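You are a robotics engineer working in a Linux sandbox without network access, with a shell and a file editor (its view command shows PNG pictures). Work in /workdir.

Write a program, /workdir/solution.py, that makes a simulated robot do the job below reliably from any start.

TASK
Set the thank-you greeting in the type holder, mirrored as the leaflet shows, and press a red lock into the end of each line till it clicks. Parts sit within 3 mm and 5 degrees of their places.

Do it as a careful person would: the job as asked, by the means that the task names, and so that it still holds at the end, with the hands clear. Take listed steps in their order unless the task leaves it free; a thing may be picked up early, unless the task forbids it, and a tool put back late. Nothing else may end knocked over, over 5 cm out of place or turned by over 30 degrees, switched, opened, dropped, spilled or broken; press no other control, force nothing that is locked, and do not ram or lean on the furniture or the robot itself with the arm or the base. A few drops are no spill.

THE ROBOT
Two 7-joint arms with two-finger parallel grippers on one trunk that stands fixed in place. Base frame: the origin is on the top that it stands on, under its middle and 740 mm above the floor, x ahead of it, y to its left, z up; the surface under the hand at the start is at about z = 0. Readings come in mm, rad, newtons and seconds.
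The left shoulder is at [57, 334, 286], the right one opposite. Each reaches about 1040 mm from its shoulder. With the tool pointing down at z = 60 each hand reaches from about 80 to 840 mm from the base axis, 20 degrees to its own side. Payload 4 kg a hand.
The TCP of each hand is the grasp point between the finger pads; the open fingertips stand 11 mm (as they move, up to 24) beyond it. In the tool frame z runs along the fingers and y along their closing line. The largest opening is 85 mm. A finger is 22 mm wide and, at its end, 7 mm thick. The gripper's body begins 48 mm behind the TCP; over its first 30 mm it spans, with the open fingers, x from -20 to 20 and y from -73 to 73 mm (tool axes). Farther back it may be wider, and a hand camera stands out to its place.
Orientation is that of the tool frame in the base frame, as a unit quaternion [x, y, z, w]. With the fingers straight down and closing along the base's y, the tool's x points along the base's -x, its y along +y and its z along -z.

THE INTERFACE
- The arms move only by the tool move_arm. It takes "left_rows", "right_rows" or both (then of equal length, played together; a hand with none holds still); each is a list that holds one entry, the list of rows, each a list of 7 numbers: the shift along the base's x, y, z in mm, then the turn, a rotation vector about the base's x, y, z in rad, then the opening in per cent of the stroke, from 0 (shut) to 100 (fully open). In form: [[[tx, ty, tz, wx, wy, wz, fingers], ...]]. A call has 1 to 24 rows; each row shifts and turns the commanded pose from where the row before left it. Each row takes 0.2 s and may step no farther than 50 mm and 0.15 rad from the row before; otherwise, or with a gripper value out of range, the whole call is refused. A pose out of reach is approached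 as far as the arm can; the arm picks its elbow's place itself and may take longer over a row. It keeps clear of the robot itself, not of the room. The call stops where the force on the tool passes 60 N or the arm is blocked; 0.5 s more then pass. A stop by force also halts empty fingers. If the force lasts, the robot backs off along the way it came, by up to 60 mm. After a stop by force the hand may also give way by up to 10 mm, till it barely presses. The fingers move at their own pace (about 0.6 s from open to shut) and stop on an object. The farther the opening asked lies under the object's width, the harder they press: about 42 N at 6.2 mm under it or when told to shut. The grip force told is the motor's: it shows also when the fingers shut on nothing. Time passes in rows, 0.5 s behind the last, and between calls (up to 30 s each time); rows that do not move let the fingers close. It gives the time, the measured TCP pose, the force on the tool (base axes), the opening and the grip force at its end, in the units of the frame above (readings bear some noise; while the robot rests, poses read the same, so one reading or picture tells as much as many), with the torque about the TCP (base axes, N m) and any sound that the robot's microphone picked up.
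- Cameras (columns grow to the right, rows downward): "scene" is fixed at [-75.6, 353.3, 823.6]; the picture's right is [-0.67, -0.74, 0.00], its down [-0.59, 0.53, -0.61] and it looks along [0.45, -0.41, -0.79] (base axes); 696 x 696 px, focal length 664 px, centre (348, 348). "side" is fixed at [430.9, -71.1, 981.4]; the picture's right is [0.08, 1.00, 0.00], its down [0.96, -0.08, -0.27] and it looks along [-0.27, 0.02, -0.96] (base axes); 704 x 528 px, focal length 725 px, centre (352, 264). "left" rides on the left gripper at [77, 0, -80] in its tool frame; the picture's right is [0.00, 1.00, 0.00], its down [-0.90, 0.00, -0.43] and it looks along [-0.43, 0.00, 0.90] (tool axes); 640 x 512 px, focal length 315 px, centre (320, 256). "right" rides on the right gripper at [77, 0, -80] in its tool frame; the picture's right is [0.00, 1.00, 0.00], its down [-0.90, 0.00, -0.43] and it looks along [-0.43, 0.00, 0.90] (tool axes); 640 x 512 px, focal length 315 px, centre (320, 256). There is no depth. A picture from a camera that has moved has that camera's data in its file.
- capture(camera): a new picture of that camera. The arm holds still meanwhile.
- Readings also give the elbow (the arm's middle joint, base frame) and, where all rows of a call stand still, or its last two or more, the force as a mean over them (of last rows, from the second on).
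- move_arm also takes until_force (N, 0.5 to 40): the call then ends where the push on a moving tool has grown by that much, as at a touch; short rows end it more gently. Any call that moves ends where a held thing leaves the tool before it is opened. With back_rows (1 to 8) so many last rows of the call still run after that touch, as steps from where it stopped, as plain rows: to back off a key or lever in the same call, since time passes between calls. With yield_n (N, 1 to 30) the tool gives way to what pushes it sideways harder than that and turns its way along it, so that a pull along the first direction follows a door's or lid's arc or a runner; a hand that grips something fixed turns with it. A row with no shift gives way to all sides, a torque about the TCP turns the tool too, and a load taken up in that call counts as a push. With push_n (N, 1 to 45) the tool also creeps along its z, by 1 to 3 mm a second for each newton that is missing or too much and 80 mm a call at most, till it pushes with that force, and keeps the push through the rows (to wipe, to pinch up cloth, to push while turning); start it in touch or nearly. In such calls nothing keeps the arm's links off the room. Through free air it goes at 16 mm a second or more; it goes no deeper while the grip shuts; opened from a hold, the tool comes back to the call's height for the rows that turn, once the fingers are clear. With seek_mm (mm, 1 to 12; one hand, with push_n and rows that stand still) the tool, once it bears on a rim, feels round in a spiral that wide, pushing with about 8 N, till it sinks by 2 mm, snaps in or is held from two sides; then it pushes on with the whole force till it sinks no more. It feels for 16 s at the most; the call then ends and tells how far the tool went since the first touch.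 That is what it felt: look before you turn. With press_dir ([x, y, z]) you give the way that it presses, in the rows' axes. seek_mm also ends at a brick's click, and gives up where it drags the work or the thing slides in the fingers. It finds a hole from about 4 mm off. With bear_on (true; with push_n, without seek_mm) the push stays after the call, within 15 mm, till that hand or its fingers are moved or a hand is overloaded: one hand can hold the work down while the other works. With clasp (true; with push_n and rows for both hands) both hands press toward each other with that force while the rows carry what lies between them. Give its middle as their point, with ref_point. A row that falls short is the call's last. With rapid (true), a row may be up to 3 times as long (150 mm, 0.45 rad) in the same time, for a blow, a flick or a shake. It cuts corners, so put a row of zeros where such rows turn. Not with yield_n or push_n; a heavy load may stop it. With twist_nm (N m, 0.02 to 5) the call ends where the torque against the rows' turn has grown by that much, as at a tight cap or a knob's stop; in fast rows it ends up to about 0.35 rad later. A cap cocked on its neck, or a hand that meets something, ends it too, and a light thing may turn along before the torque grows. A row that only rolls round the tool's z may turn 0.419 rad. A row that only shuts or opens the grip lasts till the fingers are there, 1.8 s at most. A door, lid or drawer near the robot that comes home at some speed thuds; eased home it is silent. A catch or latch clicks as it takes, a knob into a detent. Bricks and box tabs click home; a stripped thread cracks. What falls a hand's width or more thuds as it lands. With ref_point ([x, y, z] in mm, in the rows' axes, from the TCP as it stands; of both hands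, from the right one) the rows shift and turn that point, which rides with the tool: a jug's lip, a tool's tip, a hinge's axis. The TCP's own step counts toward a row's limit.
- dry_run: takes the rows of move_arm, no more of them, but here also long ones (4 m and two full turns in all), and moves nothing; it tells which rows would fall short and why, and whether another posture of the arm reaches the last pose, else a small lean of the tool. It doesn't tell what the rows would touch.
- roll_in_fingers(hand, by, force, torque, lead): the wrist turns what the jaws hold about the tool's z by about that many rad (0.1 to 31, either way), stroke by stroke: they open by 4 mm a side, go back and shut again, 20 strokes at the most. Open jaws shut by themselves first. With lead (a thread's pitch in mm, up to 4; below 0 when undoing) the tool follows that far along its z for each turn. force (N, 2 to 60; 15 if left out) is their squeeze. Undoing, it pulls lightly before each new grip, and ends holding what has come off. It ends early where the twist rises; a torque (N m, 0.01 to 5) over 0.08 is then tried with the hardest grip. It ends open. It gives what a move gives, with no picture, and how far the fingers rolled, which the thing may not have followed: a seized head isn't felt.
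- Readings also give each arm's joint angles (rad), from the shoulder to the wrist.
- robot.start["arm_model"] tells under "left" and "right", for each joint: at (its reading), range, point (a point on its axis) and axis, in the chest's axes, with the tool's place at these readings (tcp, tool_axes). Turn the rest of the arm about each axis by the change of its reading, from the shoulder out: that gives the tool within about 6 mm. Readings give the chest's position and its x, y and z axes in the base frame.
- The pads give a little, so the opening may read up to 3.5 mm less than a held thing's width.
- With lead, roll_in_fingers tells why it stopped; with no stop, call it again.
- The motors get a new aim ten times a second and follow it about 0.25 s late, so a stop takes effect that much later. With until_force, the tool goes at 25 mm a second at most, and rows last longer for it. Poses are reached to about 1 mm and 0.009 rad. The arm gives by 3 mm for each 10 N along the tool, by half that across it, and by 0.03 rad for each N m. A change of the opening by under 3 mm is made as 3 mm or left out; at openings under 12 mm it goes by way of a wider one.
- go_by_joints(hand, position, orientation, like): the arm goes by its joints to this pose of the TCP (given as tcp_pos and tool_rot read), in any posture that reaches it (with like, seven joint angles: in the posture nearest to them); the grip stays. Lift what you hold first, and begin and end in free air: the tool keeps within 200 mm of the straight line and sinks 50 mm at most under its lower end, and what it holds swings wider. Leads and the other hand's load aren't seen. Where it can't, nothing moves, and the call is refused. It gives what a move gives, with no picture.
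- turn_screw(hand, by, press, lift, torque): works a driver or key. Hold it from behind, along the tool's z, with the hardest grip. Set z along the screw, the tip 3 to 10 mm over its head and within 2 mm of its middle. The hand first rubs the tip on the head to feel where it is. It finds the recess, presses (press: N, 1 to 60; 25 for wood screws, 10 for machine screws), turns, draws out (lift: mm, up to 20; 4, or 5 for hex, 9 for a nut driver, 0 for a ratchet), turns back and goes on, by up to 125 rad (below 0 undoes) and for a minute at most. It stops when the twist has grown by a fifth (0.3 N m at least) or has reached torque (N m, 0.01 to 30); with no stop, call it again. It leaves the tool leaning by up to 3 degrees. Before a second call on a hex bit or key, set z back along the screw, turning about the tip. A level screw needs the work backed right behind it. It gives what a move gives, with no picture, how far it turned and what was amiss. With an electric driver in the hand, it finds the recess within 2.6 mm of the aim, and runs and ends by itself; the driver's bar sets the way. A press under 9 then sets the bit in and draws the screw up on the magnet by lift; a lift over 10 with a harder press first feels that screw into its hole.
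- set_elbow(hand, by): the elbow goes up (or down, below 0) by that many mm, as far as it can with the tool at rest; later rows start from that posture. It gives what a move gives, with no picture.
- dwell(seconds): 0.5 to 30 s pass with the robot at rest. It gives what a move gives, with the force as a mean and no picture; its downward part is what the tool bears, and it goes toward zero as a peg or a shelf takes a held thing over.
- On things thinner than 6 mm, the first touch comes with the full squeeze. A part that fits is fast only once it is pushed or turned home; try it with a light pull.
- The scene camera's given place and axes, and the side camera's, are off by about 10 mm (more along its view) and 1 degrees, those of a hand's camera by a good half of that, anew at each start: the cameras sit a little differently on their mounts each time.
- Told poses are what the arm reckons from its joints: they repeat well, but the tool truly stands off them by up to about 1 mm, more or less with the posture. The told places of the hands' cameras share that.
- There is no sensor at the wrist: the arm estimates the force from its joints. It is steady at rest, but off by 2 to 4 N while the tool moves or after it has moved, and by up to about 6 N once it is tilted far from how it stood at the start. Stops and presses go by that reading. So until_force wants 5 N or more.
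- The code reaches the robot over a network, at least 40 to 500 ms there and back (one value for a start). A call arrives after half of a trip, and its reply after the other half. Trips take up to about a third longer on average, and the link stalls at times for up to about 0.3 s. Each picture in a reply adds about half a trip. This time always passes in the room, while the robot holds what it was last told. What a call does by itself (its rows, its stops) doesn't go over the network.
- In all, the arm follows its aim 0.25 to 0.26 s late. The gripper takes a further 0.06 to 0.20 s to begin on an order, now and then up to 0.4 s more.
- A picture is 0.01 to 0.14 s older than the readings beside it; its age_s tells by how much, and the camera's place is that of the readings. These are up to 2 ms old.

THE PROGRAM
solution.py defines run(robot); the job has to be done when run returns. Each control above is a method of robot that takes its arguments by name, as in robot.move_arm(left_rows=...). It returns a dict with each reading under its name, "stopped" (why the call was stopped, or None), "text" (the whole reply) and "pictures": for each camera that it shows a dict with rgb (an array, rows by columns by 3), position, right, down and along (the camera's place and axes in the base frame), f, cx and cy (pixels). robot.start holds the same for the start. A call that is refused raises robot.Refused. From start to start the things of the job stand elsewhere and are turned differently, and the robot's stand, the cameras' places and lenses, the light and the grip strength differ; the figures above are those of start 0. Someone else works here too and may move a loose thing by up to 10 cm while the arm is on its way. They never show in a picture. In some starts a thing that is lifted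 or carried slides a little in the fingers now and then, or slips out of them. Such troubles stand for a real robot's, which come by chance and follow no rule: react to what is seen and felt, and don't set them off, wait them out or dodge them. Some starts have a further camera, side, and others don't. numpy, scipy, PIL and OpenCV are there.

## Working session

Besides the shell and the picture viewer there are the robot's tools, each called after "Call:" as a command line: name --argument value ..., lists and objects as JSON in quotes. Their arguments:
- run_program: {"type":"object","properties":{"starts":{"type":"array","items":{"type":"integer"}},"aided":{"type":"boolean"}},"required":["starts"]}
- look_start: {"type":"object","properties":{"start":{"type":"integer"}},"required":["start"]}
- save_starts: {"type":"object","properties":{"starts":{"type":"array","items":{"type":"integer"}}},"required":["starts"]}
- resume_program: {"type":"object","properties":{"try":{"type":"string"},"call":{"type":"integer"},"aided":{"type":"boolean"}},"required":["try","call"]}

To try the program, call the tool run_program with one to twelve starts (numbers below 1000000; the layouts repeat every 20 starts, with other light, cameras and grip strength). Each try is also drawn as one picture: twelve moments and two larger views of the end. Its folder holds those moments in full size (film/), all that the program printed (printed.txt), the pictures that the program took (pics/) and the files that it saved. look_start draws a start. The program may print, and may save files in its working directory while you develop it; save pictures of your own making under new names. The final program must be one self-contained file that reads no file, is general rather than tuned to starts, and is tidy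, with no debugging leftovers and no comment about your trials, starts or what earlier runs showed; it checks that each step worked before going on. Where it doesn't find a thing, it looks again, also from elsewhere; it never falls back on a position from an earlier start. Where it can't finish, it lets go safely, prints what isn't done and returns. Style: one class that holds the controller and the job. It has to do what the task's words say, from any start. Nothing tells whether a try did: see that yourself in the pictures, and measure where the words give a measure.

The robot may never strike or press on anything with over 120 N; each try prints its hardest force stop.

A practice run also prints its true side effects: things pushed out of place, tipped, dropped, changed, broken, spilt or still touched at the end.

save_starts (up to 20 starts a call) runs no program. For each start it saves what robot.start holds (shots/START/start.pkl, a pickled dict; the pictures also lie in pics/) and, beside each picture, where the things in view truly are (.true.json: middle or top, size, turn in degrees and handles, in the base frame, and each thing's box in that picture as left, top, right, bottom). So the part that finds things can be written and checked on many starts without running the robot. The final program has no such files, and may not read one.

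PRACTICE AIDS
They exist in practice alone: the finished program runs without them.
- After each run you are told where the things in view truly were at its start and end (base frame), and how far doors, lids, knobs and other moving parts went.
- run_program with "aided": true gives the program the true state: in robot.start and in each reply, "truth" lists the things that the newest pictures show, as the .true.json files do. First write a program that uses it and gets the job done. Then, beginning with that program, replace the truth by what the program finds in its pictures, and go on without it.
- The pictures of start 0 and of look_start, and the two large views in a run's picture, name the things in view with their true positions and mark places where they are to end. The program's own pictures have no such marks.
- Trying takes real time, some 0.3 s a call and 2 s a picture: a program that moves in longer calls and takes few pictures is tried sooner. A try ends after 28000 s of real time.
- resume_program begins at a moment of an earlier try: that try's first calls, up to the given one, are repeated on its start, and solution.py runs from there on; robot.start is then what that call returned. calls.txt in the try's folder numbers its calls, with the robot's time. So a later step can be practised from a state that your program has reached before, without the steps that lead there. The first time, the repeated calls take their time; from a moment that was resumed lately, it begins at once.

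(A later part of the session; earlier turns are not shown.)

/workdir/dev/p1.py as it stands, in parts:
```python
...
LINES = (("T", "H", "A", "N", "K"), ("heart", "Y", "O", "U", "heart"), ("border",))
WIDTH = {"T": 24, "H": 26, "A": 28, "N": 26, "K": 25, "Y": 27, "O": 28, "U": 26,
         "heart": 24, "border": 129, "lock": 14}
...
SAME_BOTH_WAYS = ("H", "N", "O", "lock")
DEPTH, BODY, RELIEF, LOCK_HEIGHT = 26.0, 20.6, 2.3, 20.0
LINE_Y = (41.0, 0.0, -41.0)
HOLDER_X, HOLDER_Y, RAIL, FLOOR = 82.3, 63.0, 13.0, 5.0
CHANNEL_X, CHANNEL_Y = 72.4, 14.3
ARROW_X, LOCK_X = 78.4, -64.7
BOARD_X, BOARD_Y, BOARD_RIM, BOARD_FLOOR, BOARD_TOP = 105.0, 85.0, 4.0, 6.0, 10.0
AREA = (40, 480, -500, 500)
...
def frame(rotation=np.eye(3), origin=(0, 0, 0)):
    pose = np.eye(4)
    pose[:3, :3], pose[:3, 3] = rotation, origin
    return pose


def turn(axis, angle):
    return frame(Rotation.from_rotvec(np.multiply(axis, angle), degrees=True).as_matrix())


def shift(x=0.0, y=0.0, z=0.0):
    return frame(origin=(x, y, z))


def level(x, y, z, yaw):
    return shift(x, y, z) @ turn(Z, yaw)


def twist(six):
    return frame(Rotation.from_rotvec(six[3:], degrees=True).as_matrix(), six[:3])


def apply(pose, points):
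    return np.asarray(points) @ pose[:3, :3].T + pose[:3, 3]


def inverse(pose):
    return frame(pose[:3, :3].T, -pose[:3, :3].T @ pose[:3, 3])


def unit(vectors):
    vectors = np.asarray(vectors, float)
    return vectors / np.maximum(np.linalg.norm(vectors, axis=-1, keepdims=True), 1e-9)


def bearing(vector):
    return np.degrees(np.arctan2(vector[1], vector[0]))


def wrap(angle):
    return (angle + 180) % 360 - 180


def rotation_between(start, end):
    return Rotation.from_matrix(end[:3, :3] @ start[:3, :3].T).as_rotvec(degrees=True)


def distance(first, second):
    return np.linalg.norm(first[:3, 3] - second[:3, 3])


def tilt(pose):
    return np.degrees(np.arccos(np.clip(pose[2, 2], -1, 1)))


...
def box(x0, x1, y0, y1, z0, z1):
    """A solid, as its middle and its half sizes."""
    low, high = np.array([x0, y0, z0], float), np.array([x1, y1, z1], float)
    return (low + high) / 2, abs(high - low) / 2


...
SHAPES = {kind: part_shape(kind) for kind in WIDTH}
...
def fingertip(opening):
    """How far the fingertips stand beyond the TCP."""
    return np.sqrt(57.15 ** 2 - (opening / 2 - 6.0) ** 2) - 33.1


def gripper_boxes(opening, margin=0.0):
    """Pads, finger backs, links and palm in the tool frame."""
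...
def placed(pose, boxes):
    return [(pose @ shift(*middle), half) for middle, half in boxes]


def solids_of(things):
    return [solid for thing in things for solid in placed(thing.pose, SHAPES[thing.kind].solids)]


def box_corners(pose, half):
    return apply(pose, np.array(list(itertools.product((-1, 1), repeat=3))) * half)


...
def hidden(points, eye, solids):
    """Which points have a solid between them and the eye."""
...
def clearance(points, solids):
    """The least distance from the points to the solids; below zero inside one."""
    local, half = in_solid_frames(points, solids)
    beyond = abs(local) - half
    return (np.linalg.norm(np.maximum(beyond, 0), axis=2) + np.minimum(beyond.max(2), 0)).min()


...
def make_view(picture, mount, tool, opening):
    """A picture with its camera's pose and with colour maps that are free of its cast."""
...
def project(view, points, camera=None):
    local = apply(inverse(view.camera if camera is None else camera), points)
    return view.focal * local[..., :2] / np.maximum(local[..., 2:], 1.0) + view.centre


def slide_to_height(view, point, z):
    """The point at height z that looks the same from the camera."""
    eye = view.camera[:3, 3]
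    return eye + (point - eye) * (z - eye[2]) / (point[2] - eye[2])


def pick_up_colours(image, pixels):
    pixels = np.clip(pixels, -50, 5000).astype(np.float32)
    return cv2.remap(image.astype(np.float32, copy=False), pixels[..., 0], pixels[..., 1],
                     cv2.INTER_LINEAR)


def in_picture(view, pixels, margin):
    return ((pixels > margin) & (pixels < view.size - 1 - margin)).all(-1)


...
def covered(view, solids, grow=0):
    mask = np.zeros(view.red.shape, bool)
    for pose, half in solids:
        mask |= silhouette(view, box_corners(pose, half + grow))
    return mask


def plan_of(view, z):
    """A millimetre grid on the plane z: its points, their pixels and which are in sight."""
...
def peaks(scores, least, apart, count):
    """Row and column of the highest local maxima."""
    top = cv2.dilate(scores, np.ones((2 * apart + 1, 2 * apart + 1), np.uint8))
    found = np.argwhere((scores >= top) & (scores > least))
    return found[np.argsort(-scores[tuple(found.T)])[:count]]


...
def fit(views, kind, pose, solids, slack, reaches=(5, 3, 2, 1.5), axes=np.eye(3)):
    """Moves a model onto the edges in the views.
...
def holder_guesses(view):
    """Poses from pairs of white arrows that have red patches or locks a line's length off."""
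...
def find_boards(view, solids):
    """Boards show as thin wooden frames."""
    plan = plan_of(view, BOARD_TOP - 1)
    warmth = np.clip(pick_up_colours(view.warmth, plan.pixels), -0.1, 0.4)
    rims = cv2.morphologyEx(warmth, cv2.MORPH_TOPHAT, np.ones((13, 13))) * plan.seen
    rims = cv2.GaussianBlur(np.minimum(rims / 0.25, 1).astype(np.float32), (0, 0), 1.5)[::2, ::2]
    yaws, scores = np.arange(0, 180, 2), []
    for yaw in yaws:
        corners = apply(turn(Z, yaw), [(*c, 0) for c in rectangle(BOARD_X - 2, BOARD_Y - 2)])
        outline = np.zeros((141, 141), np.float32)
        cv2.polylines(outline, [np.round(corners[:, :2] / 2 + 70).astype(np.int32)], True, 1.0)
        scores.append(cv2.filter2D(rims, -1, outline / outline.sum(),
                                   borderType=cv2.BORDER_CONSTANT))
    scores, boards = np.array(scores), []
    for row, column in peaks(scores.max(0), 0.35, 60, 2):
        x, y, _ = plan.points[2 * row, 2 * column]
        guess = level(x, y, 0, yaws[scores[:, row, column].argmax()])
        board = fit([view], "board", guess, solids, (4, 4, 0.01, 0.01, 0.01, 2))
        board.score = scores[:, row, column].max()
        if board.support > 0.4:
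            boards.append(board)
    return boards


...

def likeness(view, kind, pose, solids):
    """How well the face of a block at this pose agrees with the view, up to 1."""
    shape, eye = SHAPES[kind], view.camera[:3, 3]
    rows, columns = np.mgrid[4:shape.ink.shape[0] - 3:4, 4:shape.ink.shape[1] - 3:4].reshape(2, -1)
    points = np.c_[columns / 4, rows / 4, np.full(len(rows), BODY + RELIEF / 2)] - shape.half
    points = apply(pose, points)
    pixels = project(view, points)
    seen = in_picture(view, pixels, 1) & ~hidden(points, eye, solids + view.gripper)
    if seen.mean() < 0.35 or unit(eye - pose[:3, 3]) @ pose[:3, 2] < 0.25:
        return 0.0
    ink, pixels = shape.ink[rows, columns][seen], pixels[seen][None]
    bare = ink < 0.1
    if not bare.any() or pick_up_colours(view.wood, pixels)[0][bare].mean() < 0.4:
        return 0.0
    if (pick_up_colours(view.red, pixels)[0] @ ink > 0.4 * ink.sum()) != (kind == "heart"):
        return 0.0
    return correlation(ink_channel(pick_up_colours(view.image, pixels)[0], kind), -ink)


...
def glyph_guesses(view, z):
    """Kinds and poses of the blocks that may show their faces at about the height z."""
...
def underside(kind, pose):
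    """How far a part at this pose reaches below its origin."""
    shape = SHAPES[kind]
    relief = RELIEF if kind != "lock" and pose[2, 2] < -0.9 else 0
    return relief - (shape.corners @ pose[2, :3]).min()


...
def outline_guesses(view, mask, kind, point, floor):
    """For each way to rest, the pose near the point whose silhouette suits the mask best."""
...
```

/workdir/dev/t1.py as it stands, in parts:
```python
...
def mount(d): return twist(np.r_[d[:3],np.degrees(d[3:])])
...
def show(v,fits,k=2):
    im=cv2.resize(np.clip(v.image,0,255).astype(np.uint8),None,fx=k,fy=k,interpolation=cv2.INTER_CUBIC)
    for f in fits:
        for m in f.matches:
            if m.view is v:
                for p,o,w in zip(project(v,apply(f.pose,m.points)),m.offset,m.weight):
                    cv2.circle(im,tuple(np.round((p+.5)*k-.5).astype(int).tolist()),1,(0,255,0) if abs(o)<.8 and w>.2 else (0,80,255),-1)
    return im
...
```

```bash
cd /workdir && python3 - <<'E'
s=open('dev/p1.py').read()
s=s.replace("105.0, 85.0, 4.0, 6.0, 10.0","105.0, 85.0, 4.0, 6.0, 9.0")
s=s.replace('''    """How well the face of a block at this pose agrees with the view, up to 1."""
    shape, eye = SHAPES[kind], view.camera[:3, 3]
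''','''    """How well a block's face, or a lock's colour, agrees with the view at this pose, up to 1."""
    if kind == "lock":
        return filled(view, view.red, kind, pose, solids)
    shape, eye = SHAPES[kind], view.camera[:3, 3]
''')
s=s.replace('''def likeness(view''','''def filled(view, mask, kind, pose, solids):
    """The share of a part's visible outline that lies on the mask."""
    points = apply(pose, 0.8 * SHAPES[kind].points)
    pixels = project(view, points)
    seen = in_picture(view, pixels, 1) & ~hidden(points, view.camera[:3, 3], solids + view.gripper)
    return pick_up_colours(mask, pixels[seen][None]).mean() if seen.mean() > 0.2 else 0.0


def likeness(view''')
s=s.replace('''        board.score = scores[:, row, column].max()
''','')
open('dev/p1.py','w').write(s)
E
cat > dev/p2.py <<'E'


# ---------------------------------------------------------------- the hand's geometry

HANDS = {"left": 1, "right": -1}
SHOULDER, WRIST, NEAREST, FARTHEST = np.array([57.0, 334.0, 286.0]), 309.5, 249.0, 725.0
DOWN, CAMERA, STROKE = turn(Y, 180), np.array([77.0, 0.0, -80.0]), 85.0
BULK = [box(38, 98, -46, 46, -115, -68), box(-46, 46, -46, 46, -360, -150)]
PAD, BITE, PLAY, GAP, HOVER = 11.0, 8.0, 3.0, 2.5, 45.0
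TIP_PITCH, SET_PITCH = -30, 60


def make_slots():
    """Every part's place in the holder, in the leaflet's order."""
    slots = []
    for y, line in zip(LINE_Y, LINES):
        x = CHANNEL_X
        for kind in line:
            slots.append(Record(kind=kind, pose=shift(x - WIDTH[kind] / 2, y, FLOOR + BODY / 2)))
            x -= WIDTH[kind]
    return slots + [Record(kind="lock", pose=shift(LOCK_X, y, FLOOR + LOCK_HEIGHT / 2))
                    for y in LINE_Y]


def raised(pose, by):
    return shift(z=by) @ pose


def hovering(pose):
    """The pose above a grip in which the hand, with what it holds, clears all the parts."""
    return raised(pose, HOVER)


def arm_line(hand, pose):
    """From the shoulder to the wrist."""
    return pose[:3, 3] - WRIST * pose[:3, 2] - SHOULDER * (1, HANDS[hand], 1)


def roll(hand, pose):
    """The tool's turn against the arm, from 0 to 360; the last joint cannot pass over 0."""
    return (bearing(pose[:, 1]) - 90 - bearing(arm_line(hand, pose))) % 360


def strain(hand, pose):
    """How awkward a pose is for an arm; infinite out of its reach."""
    reach = np.linalg.norm(arm_line(hand, pose))
    if not NEAREST < reach < FARTHEST:
        return np.inf
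    return max(0, 275 - reach, reach - 690) + 1.5 * max(0, abs(roll(hand, pose) - 180) - 140)


def hand_points(opening):
    """Points on the gripper's edges, close together on the fingers."""
    points = []
    for middle, half in gripper_boxes(opening) + BULK:
        step = 3.5 if half[0] < 12 else 12.0
        grid = np.stack(np.meshgrid(*[np.linspace(-1, 1, int(2 * h / step) + 2) for h in half]), -1)
        points.append(middle + half * grid[(abs(grid) == 1).sum(-1) >= 2])
    return np.vstack(points)


def upward(pose):
    """The part's own axis that points most nearly up."""
    axis = abs(pose[2, :3]).argmax()
    return np.eye(3)[axis] * np.sign(pose[2, axis])


def basis(closing, up):
    return frame(np.stack([np.cross(closing, up), closing, up], axis=1))


def make_grip(kind, up, closing, pitch, offset=0.0, bite=BITE):
    """A grip from above, in the part's own frame. A positive pitch lifts the camera."""
    half = SHAPES[kind].half
    width, top = 2 * half @ abs(closing), half @ abs(up)
    tip = max(top - bite, 1.7 + PAD * abs(np.sin(np.radians(pitch))) - top)
    pose = (basis(closing, up) @ shift(offset, 0, tip) @ DOWN @ turn(Y, pitch)
            @ shift(z=-fingertip(width)))
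    return Record(pose=pose, width=width, closing=closing, up=up, pitch=pitch)


def setting_grips(kind):
    """Grips with which a part goes into its line, clear of the part before it."""
    offset = max(0.0, 14 - WIDTH[kind] / 2 - (kind == "lock"))
    return [make_grip(kind, Z, way * Y, pitch, -way * offset, bite)
            for pitch, bite in ((0, BITE), (12, 7), (-12, 7), (24, 5.5), (-24, 5.5))
            for way in (1, -1)]


def closings(kind, up):
    return [way * axis for axis in np.eye(3) for way in (1, -1)
            if not axis @ up and SHAPES[kind].half @ axis < 20]


def moving_grips(kind, up):
    """Grips that take a part elsewhere and leave it the same way up."""
    offsets = (0, -25, 25) if kind == "border" else (0, -7, 7)
    return [make_grip(kind, up, closing, pitch, offset) for closing in closings(kind, up)
            for pitch in (0, 15, -15, 30, -30) for offset in offsets]


def tipping_grips(kind, up):
    """Slanted grips that bring a fallen part a quarter turn nearer to upright."""
    grips = []
    for closing in closings(kind, up):
        then_up = np.cross(up, closing)
        if then_up[2] > up[2]:
            offset = max(0.0, 1.7 + PAD * np.sin(np.radians(SET_PITCH))
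                         - SHAPES[kind].half @ abs(then_up))
            grips.append(make_grip(kind, up, closing, TIP_PITCH, -offset))
            grips[-1].up = then_up
    return grips


def camera_over(point, height, yaw, slant):
    """The tool's pose from which the camera sees the point `slant` degrees off the vertical."""
    return (level(*point, yaw) @ shift(-height * np.tan(np.radians(slant)), 0, height)
            @ DOWN @ turn(Y, 13.5 - slant) @ shift(*-CAMERA))


# ---------------------------------------------------------------- the controller and the job

class Setback(Exception):
    """A step did not work out; the job goes on from a fresh look."""


class Typesetter:
    def __init__(self, robot):
        self.robot, self.reading = robot, robot.start
        self.hand = "left"
        self.fingers = dict.fromkeys(HANDS, STROKE)
        self.mount = dict.fromkeys(HANDS, np.eye(4))
        self.slots = make_slots()
        self.holder, self.boards, self.loose, self.seated = None, [], [], []
        self.held, self.clicks, self.misses = None, 0, []

    # ------------------------------------------------------------ moving

    def tool(self):
        rotation = Rotation.from_quat(self.reading[self.hand + "_tool_rot"]).as_matrix()
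        return frame(rotation, self.reading[self.hand + "_tcp_pos"])

    def opening(self):
        return self.reading[self.hand + "_grip_width"]

    def rows(self, poses):
        fingers = 100 * self.fingers[self.hand] / STROKE
        return [np.r_[end[:3, 3] - start[:3, 3], np.radians(rotation_between(start, end)),
                      fingers].tolist() for start, end in zip(poses, poses[1:])]

    def play(self, poses, **options):
        """Moves through the poses and tells whether the arm went all the way."""
        rows = self.rows(poses)
        for first in range(0, len(rows), 24):
            self.reading = self.robot.move_arm(**{self.hand + "_rows": [rows[first:first + 24]]},
                                               **options)
            self.clicks += any(sound in str(self.reading.get("heard")) for sound in ("snap", "click"))
            if self.held and self.opening() < self.held.width - 4:
                self.lose_held()
            if self.reading["stopped"]:
                return False
        return True

    def path(self, start, goal, spin, stride, swing):
        """Even steps to the goal that turn by `spin` about the vertical and skirt the shoulder."""
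        lean = rotation_between(start, turn(Z, -spin) @ goal)
        count = int(max(distance(start, goal) / stride,
                        (abs(spin) + np.linalg.norm(lean)) / swing)) + 1
        least = min(np.linalg.norm(arm_line(self.hand, pose)) for pose in (start, goal))
        poses = [start]
        for share in np.arange(1, count + 1) / count:
            pose = turn(Z, share * spin) @ turn(lean, share) @ start
            pose[:3, 3] = start[:3, 3] + share * (goal - start)[:3, 3]
            arm = arm_line(self.hand, pose)
            radius = np.sqrt(max(0, min(least, NEAREST + 15) ** 2 - arm[2] ** 2))
            pose[:2, 3] += unit(arm[:2]) * max(0, radius - np.linalg.norm(arm[:2]))
            poses.append(pose)
        if max(map(distance, poses, poses[1:])) > 1.1 * stride:
            return self.path(start, goal, spin, stride, 0.8 * swing)
        return poses

    def winding(self):
        """The present roll, with the full turns that the wrist's joints show."""
        joints = np.degrees(self.reading[self.hand + "_joint angles"])
        rough = 180 - HANDS[self.hand] * (joints[4] + joints[6])
        return rough + wrap(roll(self.hand, self.tool()) - rough)

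    def route(self, start, winding, goal, stride, swing):
        sweep = wrap(bearing(arm_line(self.hand, goal)) - bearing(arm_line(self.hand, start)))
        return self.path(start, goal, roll(self.hand, goal) - winding + sweep, stride, swing)

    def reachable(self, *goals):
        poses, winding = [self.tool()], self.winding()
        for goal in goals:
            poses += self.route(poses[-1], winding, goal, 200, 50)[1:]
            winding = roll(self.hand, goal)
        try:
            reply = self.robot.dry_run(**{self.hand + "_rows": [self.rows(poses)]})
        except self.robot.Refused:
            return False
        return "every row is in reach" in reply["text"]

    def travel(self, goal):
        """A longer way through free air, turning the way that the wrist allows."""
        self.play(self.route(self.tool(), self.winding(), goal, 30 if self.held else 45, 8))
        if self.reading["stopped"] or not self.settle(goal, 3.0, 2.0):
            self.misses.append(goal)
            raise Setback("the hand did not get where it was sent")

    def move(self, goal, stride=20.0, **options):
        return self.play(self.path(self.tool(), goal, 0, stride, 4), **options)

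    def settle(self, goal, within=0.5, angle=0.35):
        for attempt in range(4):
            tool = self.tool()
            if distance(tool, goal) < within and np.linalg.norm(rotation_between(tool, goal)) < angle:
                return True
            if attempt == 3 or distance(tool, goal) > 30:
                return False
            self.move(goal)

    def lower(self, goal, beyond=0.0, force=8):
        """Goes down to the goal or a touch, and tells how far above the goal that was."""
        self.move(raised(goal, -beyond), 4.5, until_force=force)
        return self.tool()[2, 3] - goal[2, 3]

    def rise(self, by=HOVER):
        self.move(raised(self.tool(), by))

    def set_fingers(self, opening):
        self.fingers[self.hand] = opening
        self.play([np.eye(4)] * 2)

    def park(self):
        self.rise(max(0, 120 - self.tool()[2, 3]))
        side = HANDS[self.hand]
        goal = level(330, 420 * side, 590, 60 * side) @ DOWN
        if distance(self.tool(), goal) > 10:
            self.travel(goal)

    def use(self, hand):
        if hand != self.hand:
            self.park()
            self.hand = hand

    # ------------------------------------------------------------ what stands where

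    def in_holder(self, slot):
        return Record(kind=slot.kind, pose=self.holder.pose @ slot.pose)

    def things(self, without=None):
        things = self.boards + self.loose + [self.in_holder(slot) for slot in self.seated]
        things += [self.holder] if self.holder else []
        if self.held and without is not self.held:
            things.append(Record(kind=self.held.kind, pose=self.tool() @ inverse(self.held.grip)))
        return [thing for thing in things if thing is not without]

    def solids(self, without=None):
        return solids_of(self.things(without))

    def floors(self, point):
        """The heights on which a part might rest at this point."""
        if (abs(apply(inverse(self.holder.pose), point)[:2]) < (HOLDER_X, HOLDER_Y)).all():
            return [FLOOR, RAIL, FLOOR + BODY + RELIEF]
        for board in self.boards:
            if (abs(apply(inverse(board.pose), point)[:2]) < (BOARD_X, BOARD_Y)).all():
                return [BOARD_FLOOR]
        return [0.0] if len(self.boards) == 2 else [0.0, BOARD_FLOOR]

    def bounds(self):
        """The corners of the patch of table that the job's things take up."""
        corners = np.vstack([box_corners(*solid) for solid in self.solids(self.held)])
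        return corners.min(0), corners.max(0)

    def trespass(self, pose, bounds):
        """How far the hand reaches to where the leaflet or other things may stand."""
        low, high = bounds
        boxes = placed(pose, gripper_boxes(32) + BULK)
        x, y, z = np.vstack([box_corners(*solid) for solid in boxes]).T
        behind = np.minimum(x - high[0] - 20 - z / 2, 290 - z)
        beside = np.minimum(np.maximum(y - high[1], low[1] - y) - 20, 50 - z)
        return max(0, 2 * behind.max(), beside.max())

    # ------------------------------------------------------------ looking

    def look(self):
        picture = self.robot.capture(camera=self.hand)["pictures"][self.hand]
        return make_view(picture, self.mount[self.hand], self.tool(), self.opening())

    def look_at(self, point, height, yaw=0.0, slant=0.0, hands=None):
        """A view of the point, with the camera turned as nearly to `yaw` as suits the arm."""
        options = []
        for hand, change in itertools.product(hands or [self.hand], range(-180, 180, 15)):
            pose = camera_over(point, height, yaw + change, slant)
            cost = strain(hand, pose) + 0.6 * abs(change) + 30 * (hand != self.hand)
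            if self.boards:
                cost += 10 * self.trespass(pose, self.bounds())
            options.append((cost, hand, pose))
        for cost, hand, pose in sorted(options, key=lambda option: option[0])[:6]:
            if cost < 300:
                self.use(hand)
                if self.reachable(pose):
                    self.travel(pose)
                    return self.look()
        return None

    def spot_holder(self, view, slack):
        """The holder as the view shows it, wherever it stands; None if it does not."""
        guesses = holder_guesses(view) + ([self.holder.pose] if self.holder else [])
        fits = [fit([view], "holder", guess, solids_of(
                    Record(kind=slot.kind, pose=guess @ slot.pose) for slot in self.seated), slack)
                for guess in guesses]
        return max((one for one in fits if one.support > 0.6), key=lambda one: one.support,
                   default=None)

    def find_holder(self, slack=(8, 8, 0.7, 0.1, 0.1, 3)):
        side = HANDS[self.hand]
        spots = [(self.holder.pose[:2, 3], 220)] if self.holder else []
        spots += [((250, 30 * side), 340), ((200, -100 * side), 260), ((250, 130 * side), 260),
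                  ((300, -30 * side), 260), ((250, -230 * side), 300), ((250, 280 * side), 300)]
        for point, height in spots:
            view = self.look_at((*point, 0), height, 20 * side)
            found = view and self.spot_holder(view, slack)
            if found:
                self.holder = found
                return view
        raise Setback("the holder is not to be seen")

    def track_holder(self, view):
        """Brings the holder's pose up to date, if the view shows it where it was."""
        found = fit([view], "holder", self.holder.pose, self.solids(self.holder),
                    (3, 3, 0.7, 0.1, 0.1, 2))
        if found.support > 0.5:
            self.holder = found
        return found.support > 0.5

    def calibrate(self):
        """Finds how the camera truly sits on the hand, from views all round the holder."""
        loosely, sightings = (10, 10, 12, 1.5, 1.5, 2), []
        self.mount[self.hand] = np.eye(4)
        self.find_holder(loosely)
        middle = np.r_[self.holder.pose[:2, 3], RAIL]
        azimuth = bearing(middle - SHOULDER * (1, HANDS[self.hand], 1))
        for turned in (45, 135, 225, 315)[::HANDS[self.hand]]:
            view = self.look_at(middle, 175, azimuth + turned, 13.5)
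            found = view and self.spot_holder(view, loosely)
            if found:
                found = fit([view], "holder", found.pose, [], loosely, (2, 1.5))
                sightings.append((view.told, inverse(view.camera) @ found.pose))

        def errors(values):
            holder = inverse(level(*values[6:8], 0, values[8]))
            gaps = [holder @ told @ twist(values[:6]) @ seen for told, seen in sightings]
            return np.concatenate([np.r_[gap[:3, 3] / 0.5, rotation_between(np.eye(4), gap) / 0.2]
                                   for gap in gaps])

        if len(sightings) < 3:
            raise Setback("too few views of the holder to calibrate the camera")
        best = least_squares(errors, np.r_[np.zeros(6), middle[:2], bearing(self.holder.pose[:, 0])])
        if abs(best.fun).max() > 5:
            raise Setback("the views of the holder do not agree")
        self.mount[self.hand] = twist(best.x[:6])
        self.holder = Record(kind="holder", pose=level(*best.x[6:8], 0, best.x[8]))

    def match(self, view, kind, pose, solids, slack, axes=np.eye(3)):
        """Fits a part to the view and judges whether it is really there."""
        part = fit([view], kind, pose, solids, slack, axes=axes)
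        part.score = likeness(view, kind, part.pose, solids)
        part.good = part.support > 0.45 and part.score > (0.85 if kind == "lock" else 0.76)
        part.score += part.overall
        return part

    def match_resting(self, view, kind, guess, solids):
        """Fits a part that lies flat on what is under it, or else leans on something."""
        parts = []
        for floor in self.floors(guess[:3, 3]):
            pose = guess.copy()
            pose[:3, 3] = slide_to_height(view, guess[:3, 3], floor + underside(kind, guess))
            parts.append(self.match(view, kind, pose, solids, (3, 3, 0.5, 0.3, 0.3, 6)))
        best = max(parts, key=lambda part: part.score)
        if not best.good and best.score > 0.9:
            return self.match(view, kind, best.pose, solids, (4, 4, 4, 10, 10, 6))
        return best

    def blocks_in(self, view, solids):
        parts = [self.match_resting(view, kind, guess, solids)
                 for kind, guess in glyph_guesses(view, BOARD_FLOOR + BODY + RELIEF / 2)
                 if likeness(view, kind, guess, solids) > 0.4]
        found = []
        for part in sorted(parts, key=lambda part: -part.score):
            taken = solids_of(found + [self.in_holder(slot) for slot in self.seated])
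            if part.good and (not taken or clearance(part.pose[None, :3, 3], taken) > 5):
                found.append(part)
        return found

    def locks_in(self, view, solids, blocks):
        mask = view.red & ~covered(view, view.gripper + solids_of(blocks), 1.0)
        mask &= ~covered(view, solids_of(map(self.in_holder, self.seated)), 1.0)
        plan, found = plan_of(view, 15), []
        left = (pick_up_colours(mask, plan.pixels) > 0.5) & plan.seen
        thickness = cv2.distanceTransform(left.astype(np.uint8), cv2.DIST_L2, 5)
        for at in peaks(cv2.GaussianBlur(thickness, (0, 0), 2), 4, 8, 12):
            point = plan.points[tuple(at)]
            guesses = outline_guesses(view, mask, "lock", point, self.floors(point)[0])
            top = max(score for score, _ in guesses)
            parts = [self.match_resting(view, "lock", guess, solids + solids_of(blocks))
                     for score, guess in guesses if score > max(0.5, top - 0.12)]
            best = max((part for part in parts if part.good), key=lambda part: part.score,
                       default=None)
            if best and all(distance(best.pose, other.pose) > 12 for other in found):
                found.append(best)
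        return found

    def survey(self, view):
        """Takes note of the boards and the loose parts that the view shows."""
        if len(self.boards) < 2:
            self.boards += [board for board in find_boards(view, self.solids())
                            if all(distance(board.pose, known.pose) > 100 for known in self.boards)]
        solids = solids_of(thing for thing in self.things() if thing.kind in ("holder", "board"))
        blocks = self.blocks_in(view, solids)
        for part in blocks + self.locks_in(view, solids, blocks):
            old = [known for known in self.loose if distance(known.pose, part.pose) < 12]
            part.sightings = 1 + sum(known.sightings for known in old if known.kind == part.kind)
            part.checked = False
            self.loose = [known for known in self.loose
                          if distance(known.pose, part.pose) >= 12] + [part]

    def explore(self):
        """Calibrates each camera and looks over the boards on its side."""
        for hand in HANDS:
            self.hand = hand
            self.rise(max(0, 380 - self.tool()[2, 3]))
        for hand, side in HANDS.items():
            self.use(hand)
            self.persist(self.calibrate)
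            view = self.look_at((250, 190 * side, 0), 300)
            if view:
                self.survey(view)

    def candidates(self, kind):
        return [part for part in self.loose if part.kind == kind
                and (part.sightings > 1 or self.floors(part.pose[:3, 3]) != [0.0])]

    def search(self, kind, near=None):
        """Looks from one place after another until a part of this kind is found."""
        low, high = self.bounds()
        spots = [board.pose[:2, 3] for board in self.boards] + [self.holder.pose[:2, 3]]
        spots += [(x, y) for x in (170, 310) for y in np.linspace(low[1], high[1], 4)]
        spots = sorted(spots, key=lambda spot: np.linalg.norm(spot - self.tool()[:2, 3]))
        for yaw, spot in itertools.product((0, 180), spots):
            unsure = [part for part in self.loose if part.kind == kind]
            for point in [part.pose[:2, 3] - (40, 0) for part in unsure[:1]] + [spot]:
                if self.candidates(kind):
                    return
                view = self.look_at((*point, 0), 220, yaw, hands=HANDS)
                if view:
                    self.survey(view)
            self.loose = [part for part in self.loose
                          if part.kind != kind or part.sightings > 1 or part is not (unsure or [None])[0]]
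        raise Setback(f"no {kind} is to be seen")

    def forget(self, part):
        self.loose = [other for other in self.loose if other is not part]

    def examine(self, lock):
        """Looks at a lock's profile to tell its tapered end from its top."""
        yaw = bearing(lock.pose[:, 1])
        best = min((yaw, yaw + 180), key=lambda one: min(
            strain(hand, camera_over(lock.pose[:3, 3], 115, one, 35)) + 30 * (hand != self.hand)
            for hand in HANDS))
        view = self.look_at(lock.pose[:3, 3], 115, best, 35, HANDS)
        if view:
            self.confirm(view, lock, both_ways=True)
        lock.checked = True

    def confirm(self, view, part, both_ways=False):
        """Refits a loose part in a close view; surveys the view if the part is not there."""
        poses = [part.pose] + ([part.pose @ turn(Y, 180)] if both_ways else [])
        fits = [self.match(view, part.kind, pose, self.solids(part), (3, 3, 0.7, 0.5, 0.5, 5))
                for pose in poses]
        best = max(fits, key=lambda one: one.score)
        if not best.good:
            self.forget(part)
            self.survey(view)
            raise Setback(f"the {part.kind} is not where it was")
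        part.pose = best.pose

    # ------------------------------------------------------------ planning

    def room(self, pose, opening, solids):
        """The clearance round the gripper at this pose."""
        points = apply(pose, hand_points(opening))
        points = points[points[:, 2] < 60]
        return min(points[:, 2].min(), clearance(points, solids)) if len(points) else 30.0

    def effort(self, hand, pose, bounds):
        if any(distance(pose, miss) < 60 and np.linalg.norm(rotation_between(pose, miss)) < 10
               and abs(pose - miss)[:2, 3].max() < 8 for miss in self.misses):
            return 400 + strain(hand, pose)
        cost = max(strain(hand, pose), strain(hand, hovering(pose)))
        return cost if cost == np.inf else cost + 3 * self.trespass(pose, bounds)

    def picks(self, part, grips, without):
        """The cost, hand and grip of each way to take the part where it lies."""
        solids, bounds = self.solids(without), self.bounds()
        for grip in grips:
            pose = part.pose @ grip.pose
            room = self.room(pose, grip.width + 2 * PLAY, solids)
            for hand in HANDS if room > 1.0 else ():
                cost = self.effort(hand, pose, bounds) + 2 * abs(grip.pitch) + 40 * (hand != self.hand)
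                if cost < np.inf:
                    yield cost + 10 * max(0, 3 - room), hand, grip

    def setting_moves(self, part, slot, without):
        """Moves that take an upright part straight to its slot, the easiest first."""
        if tilt(part.pose) > 30:
            return []
        moves, bounds, solids = [], self.bounds(), self.solids(without)
        for cost, hand, grip in self.picks(part, setting_grips(part.kind), without):
            for angle in (0, 180) if part.kind in SAME_BOTH_WAYS else (0,):
                moves.append(Record(cost=cost, hand=hand, grip=grip, part=part, slot=slot))
                if angle:
                    continue
        return moves
E
```

```text
(no output)
```

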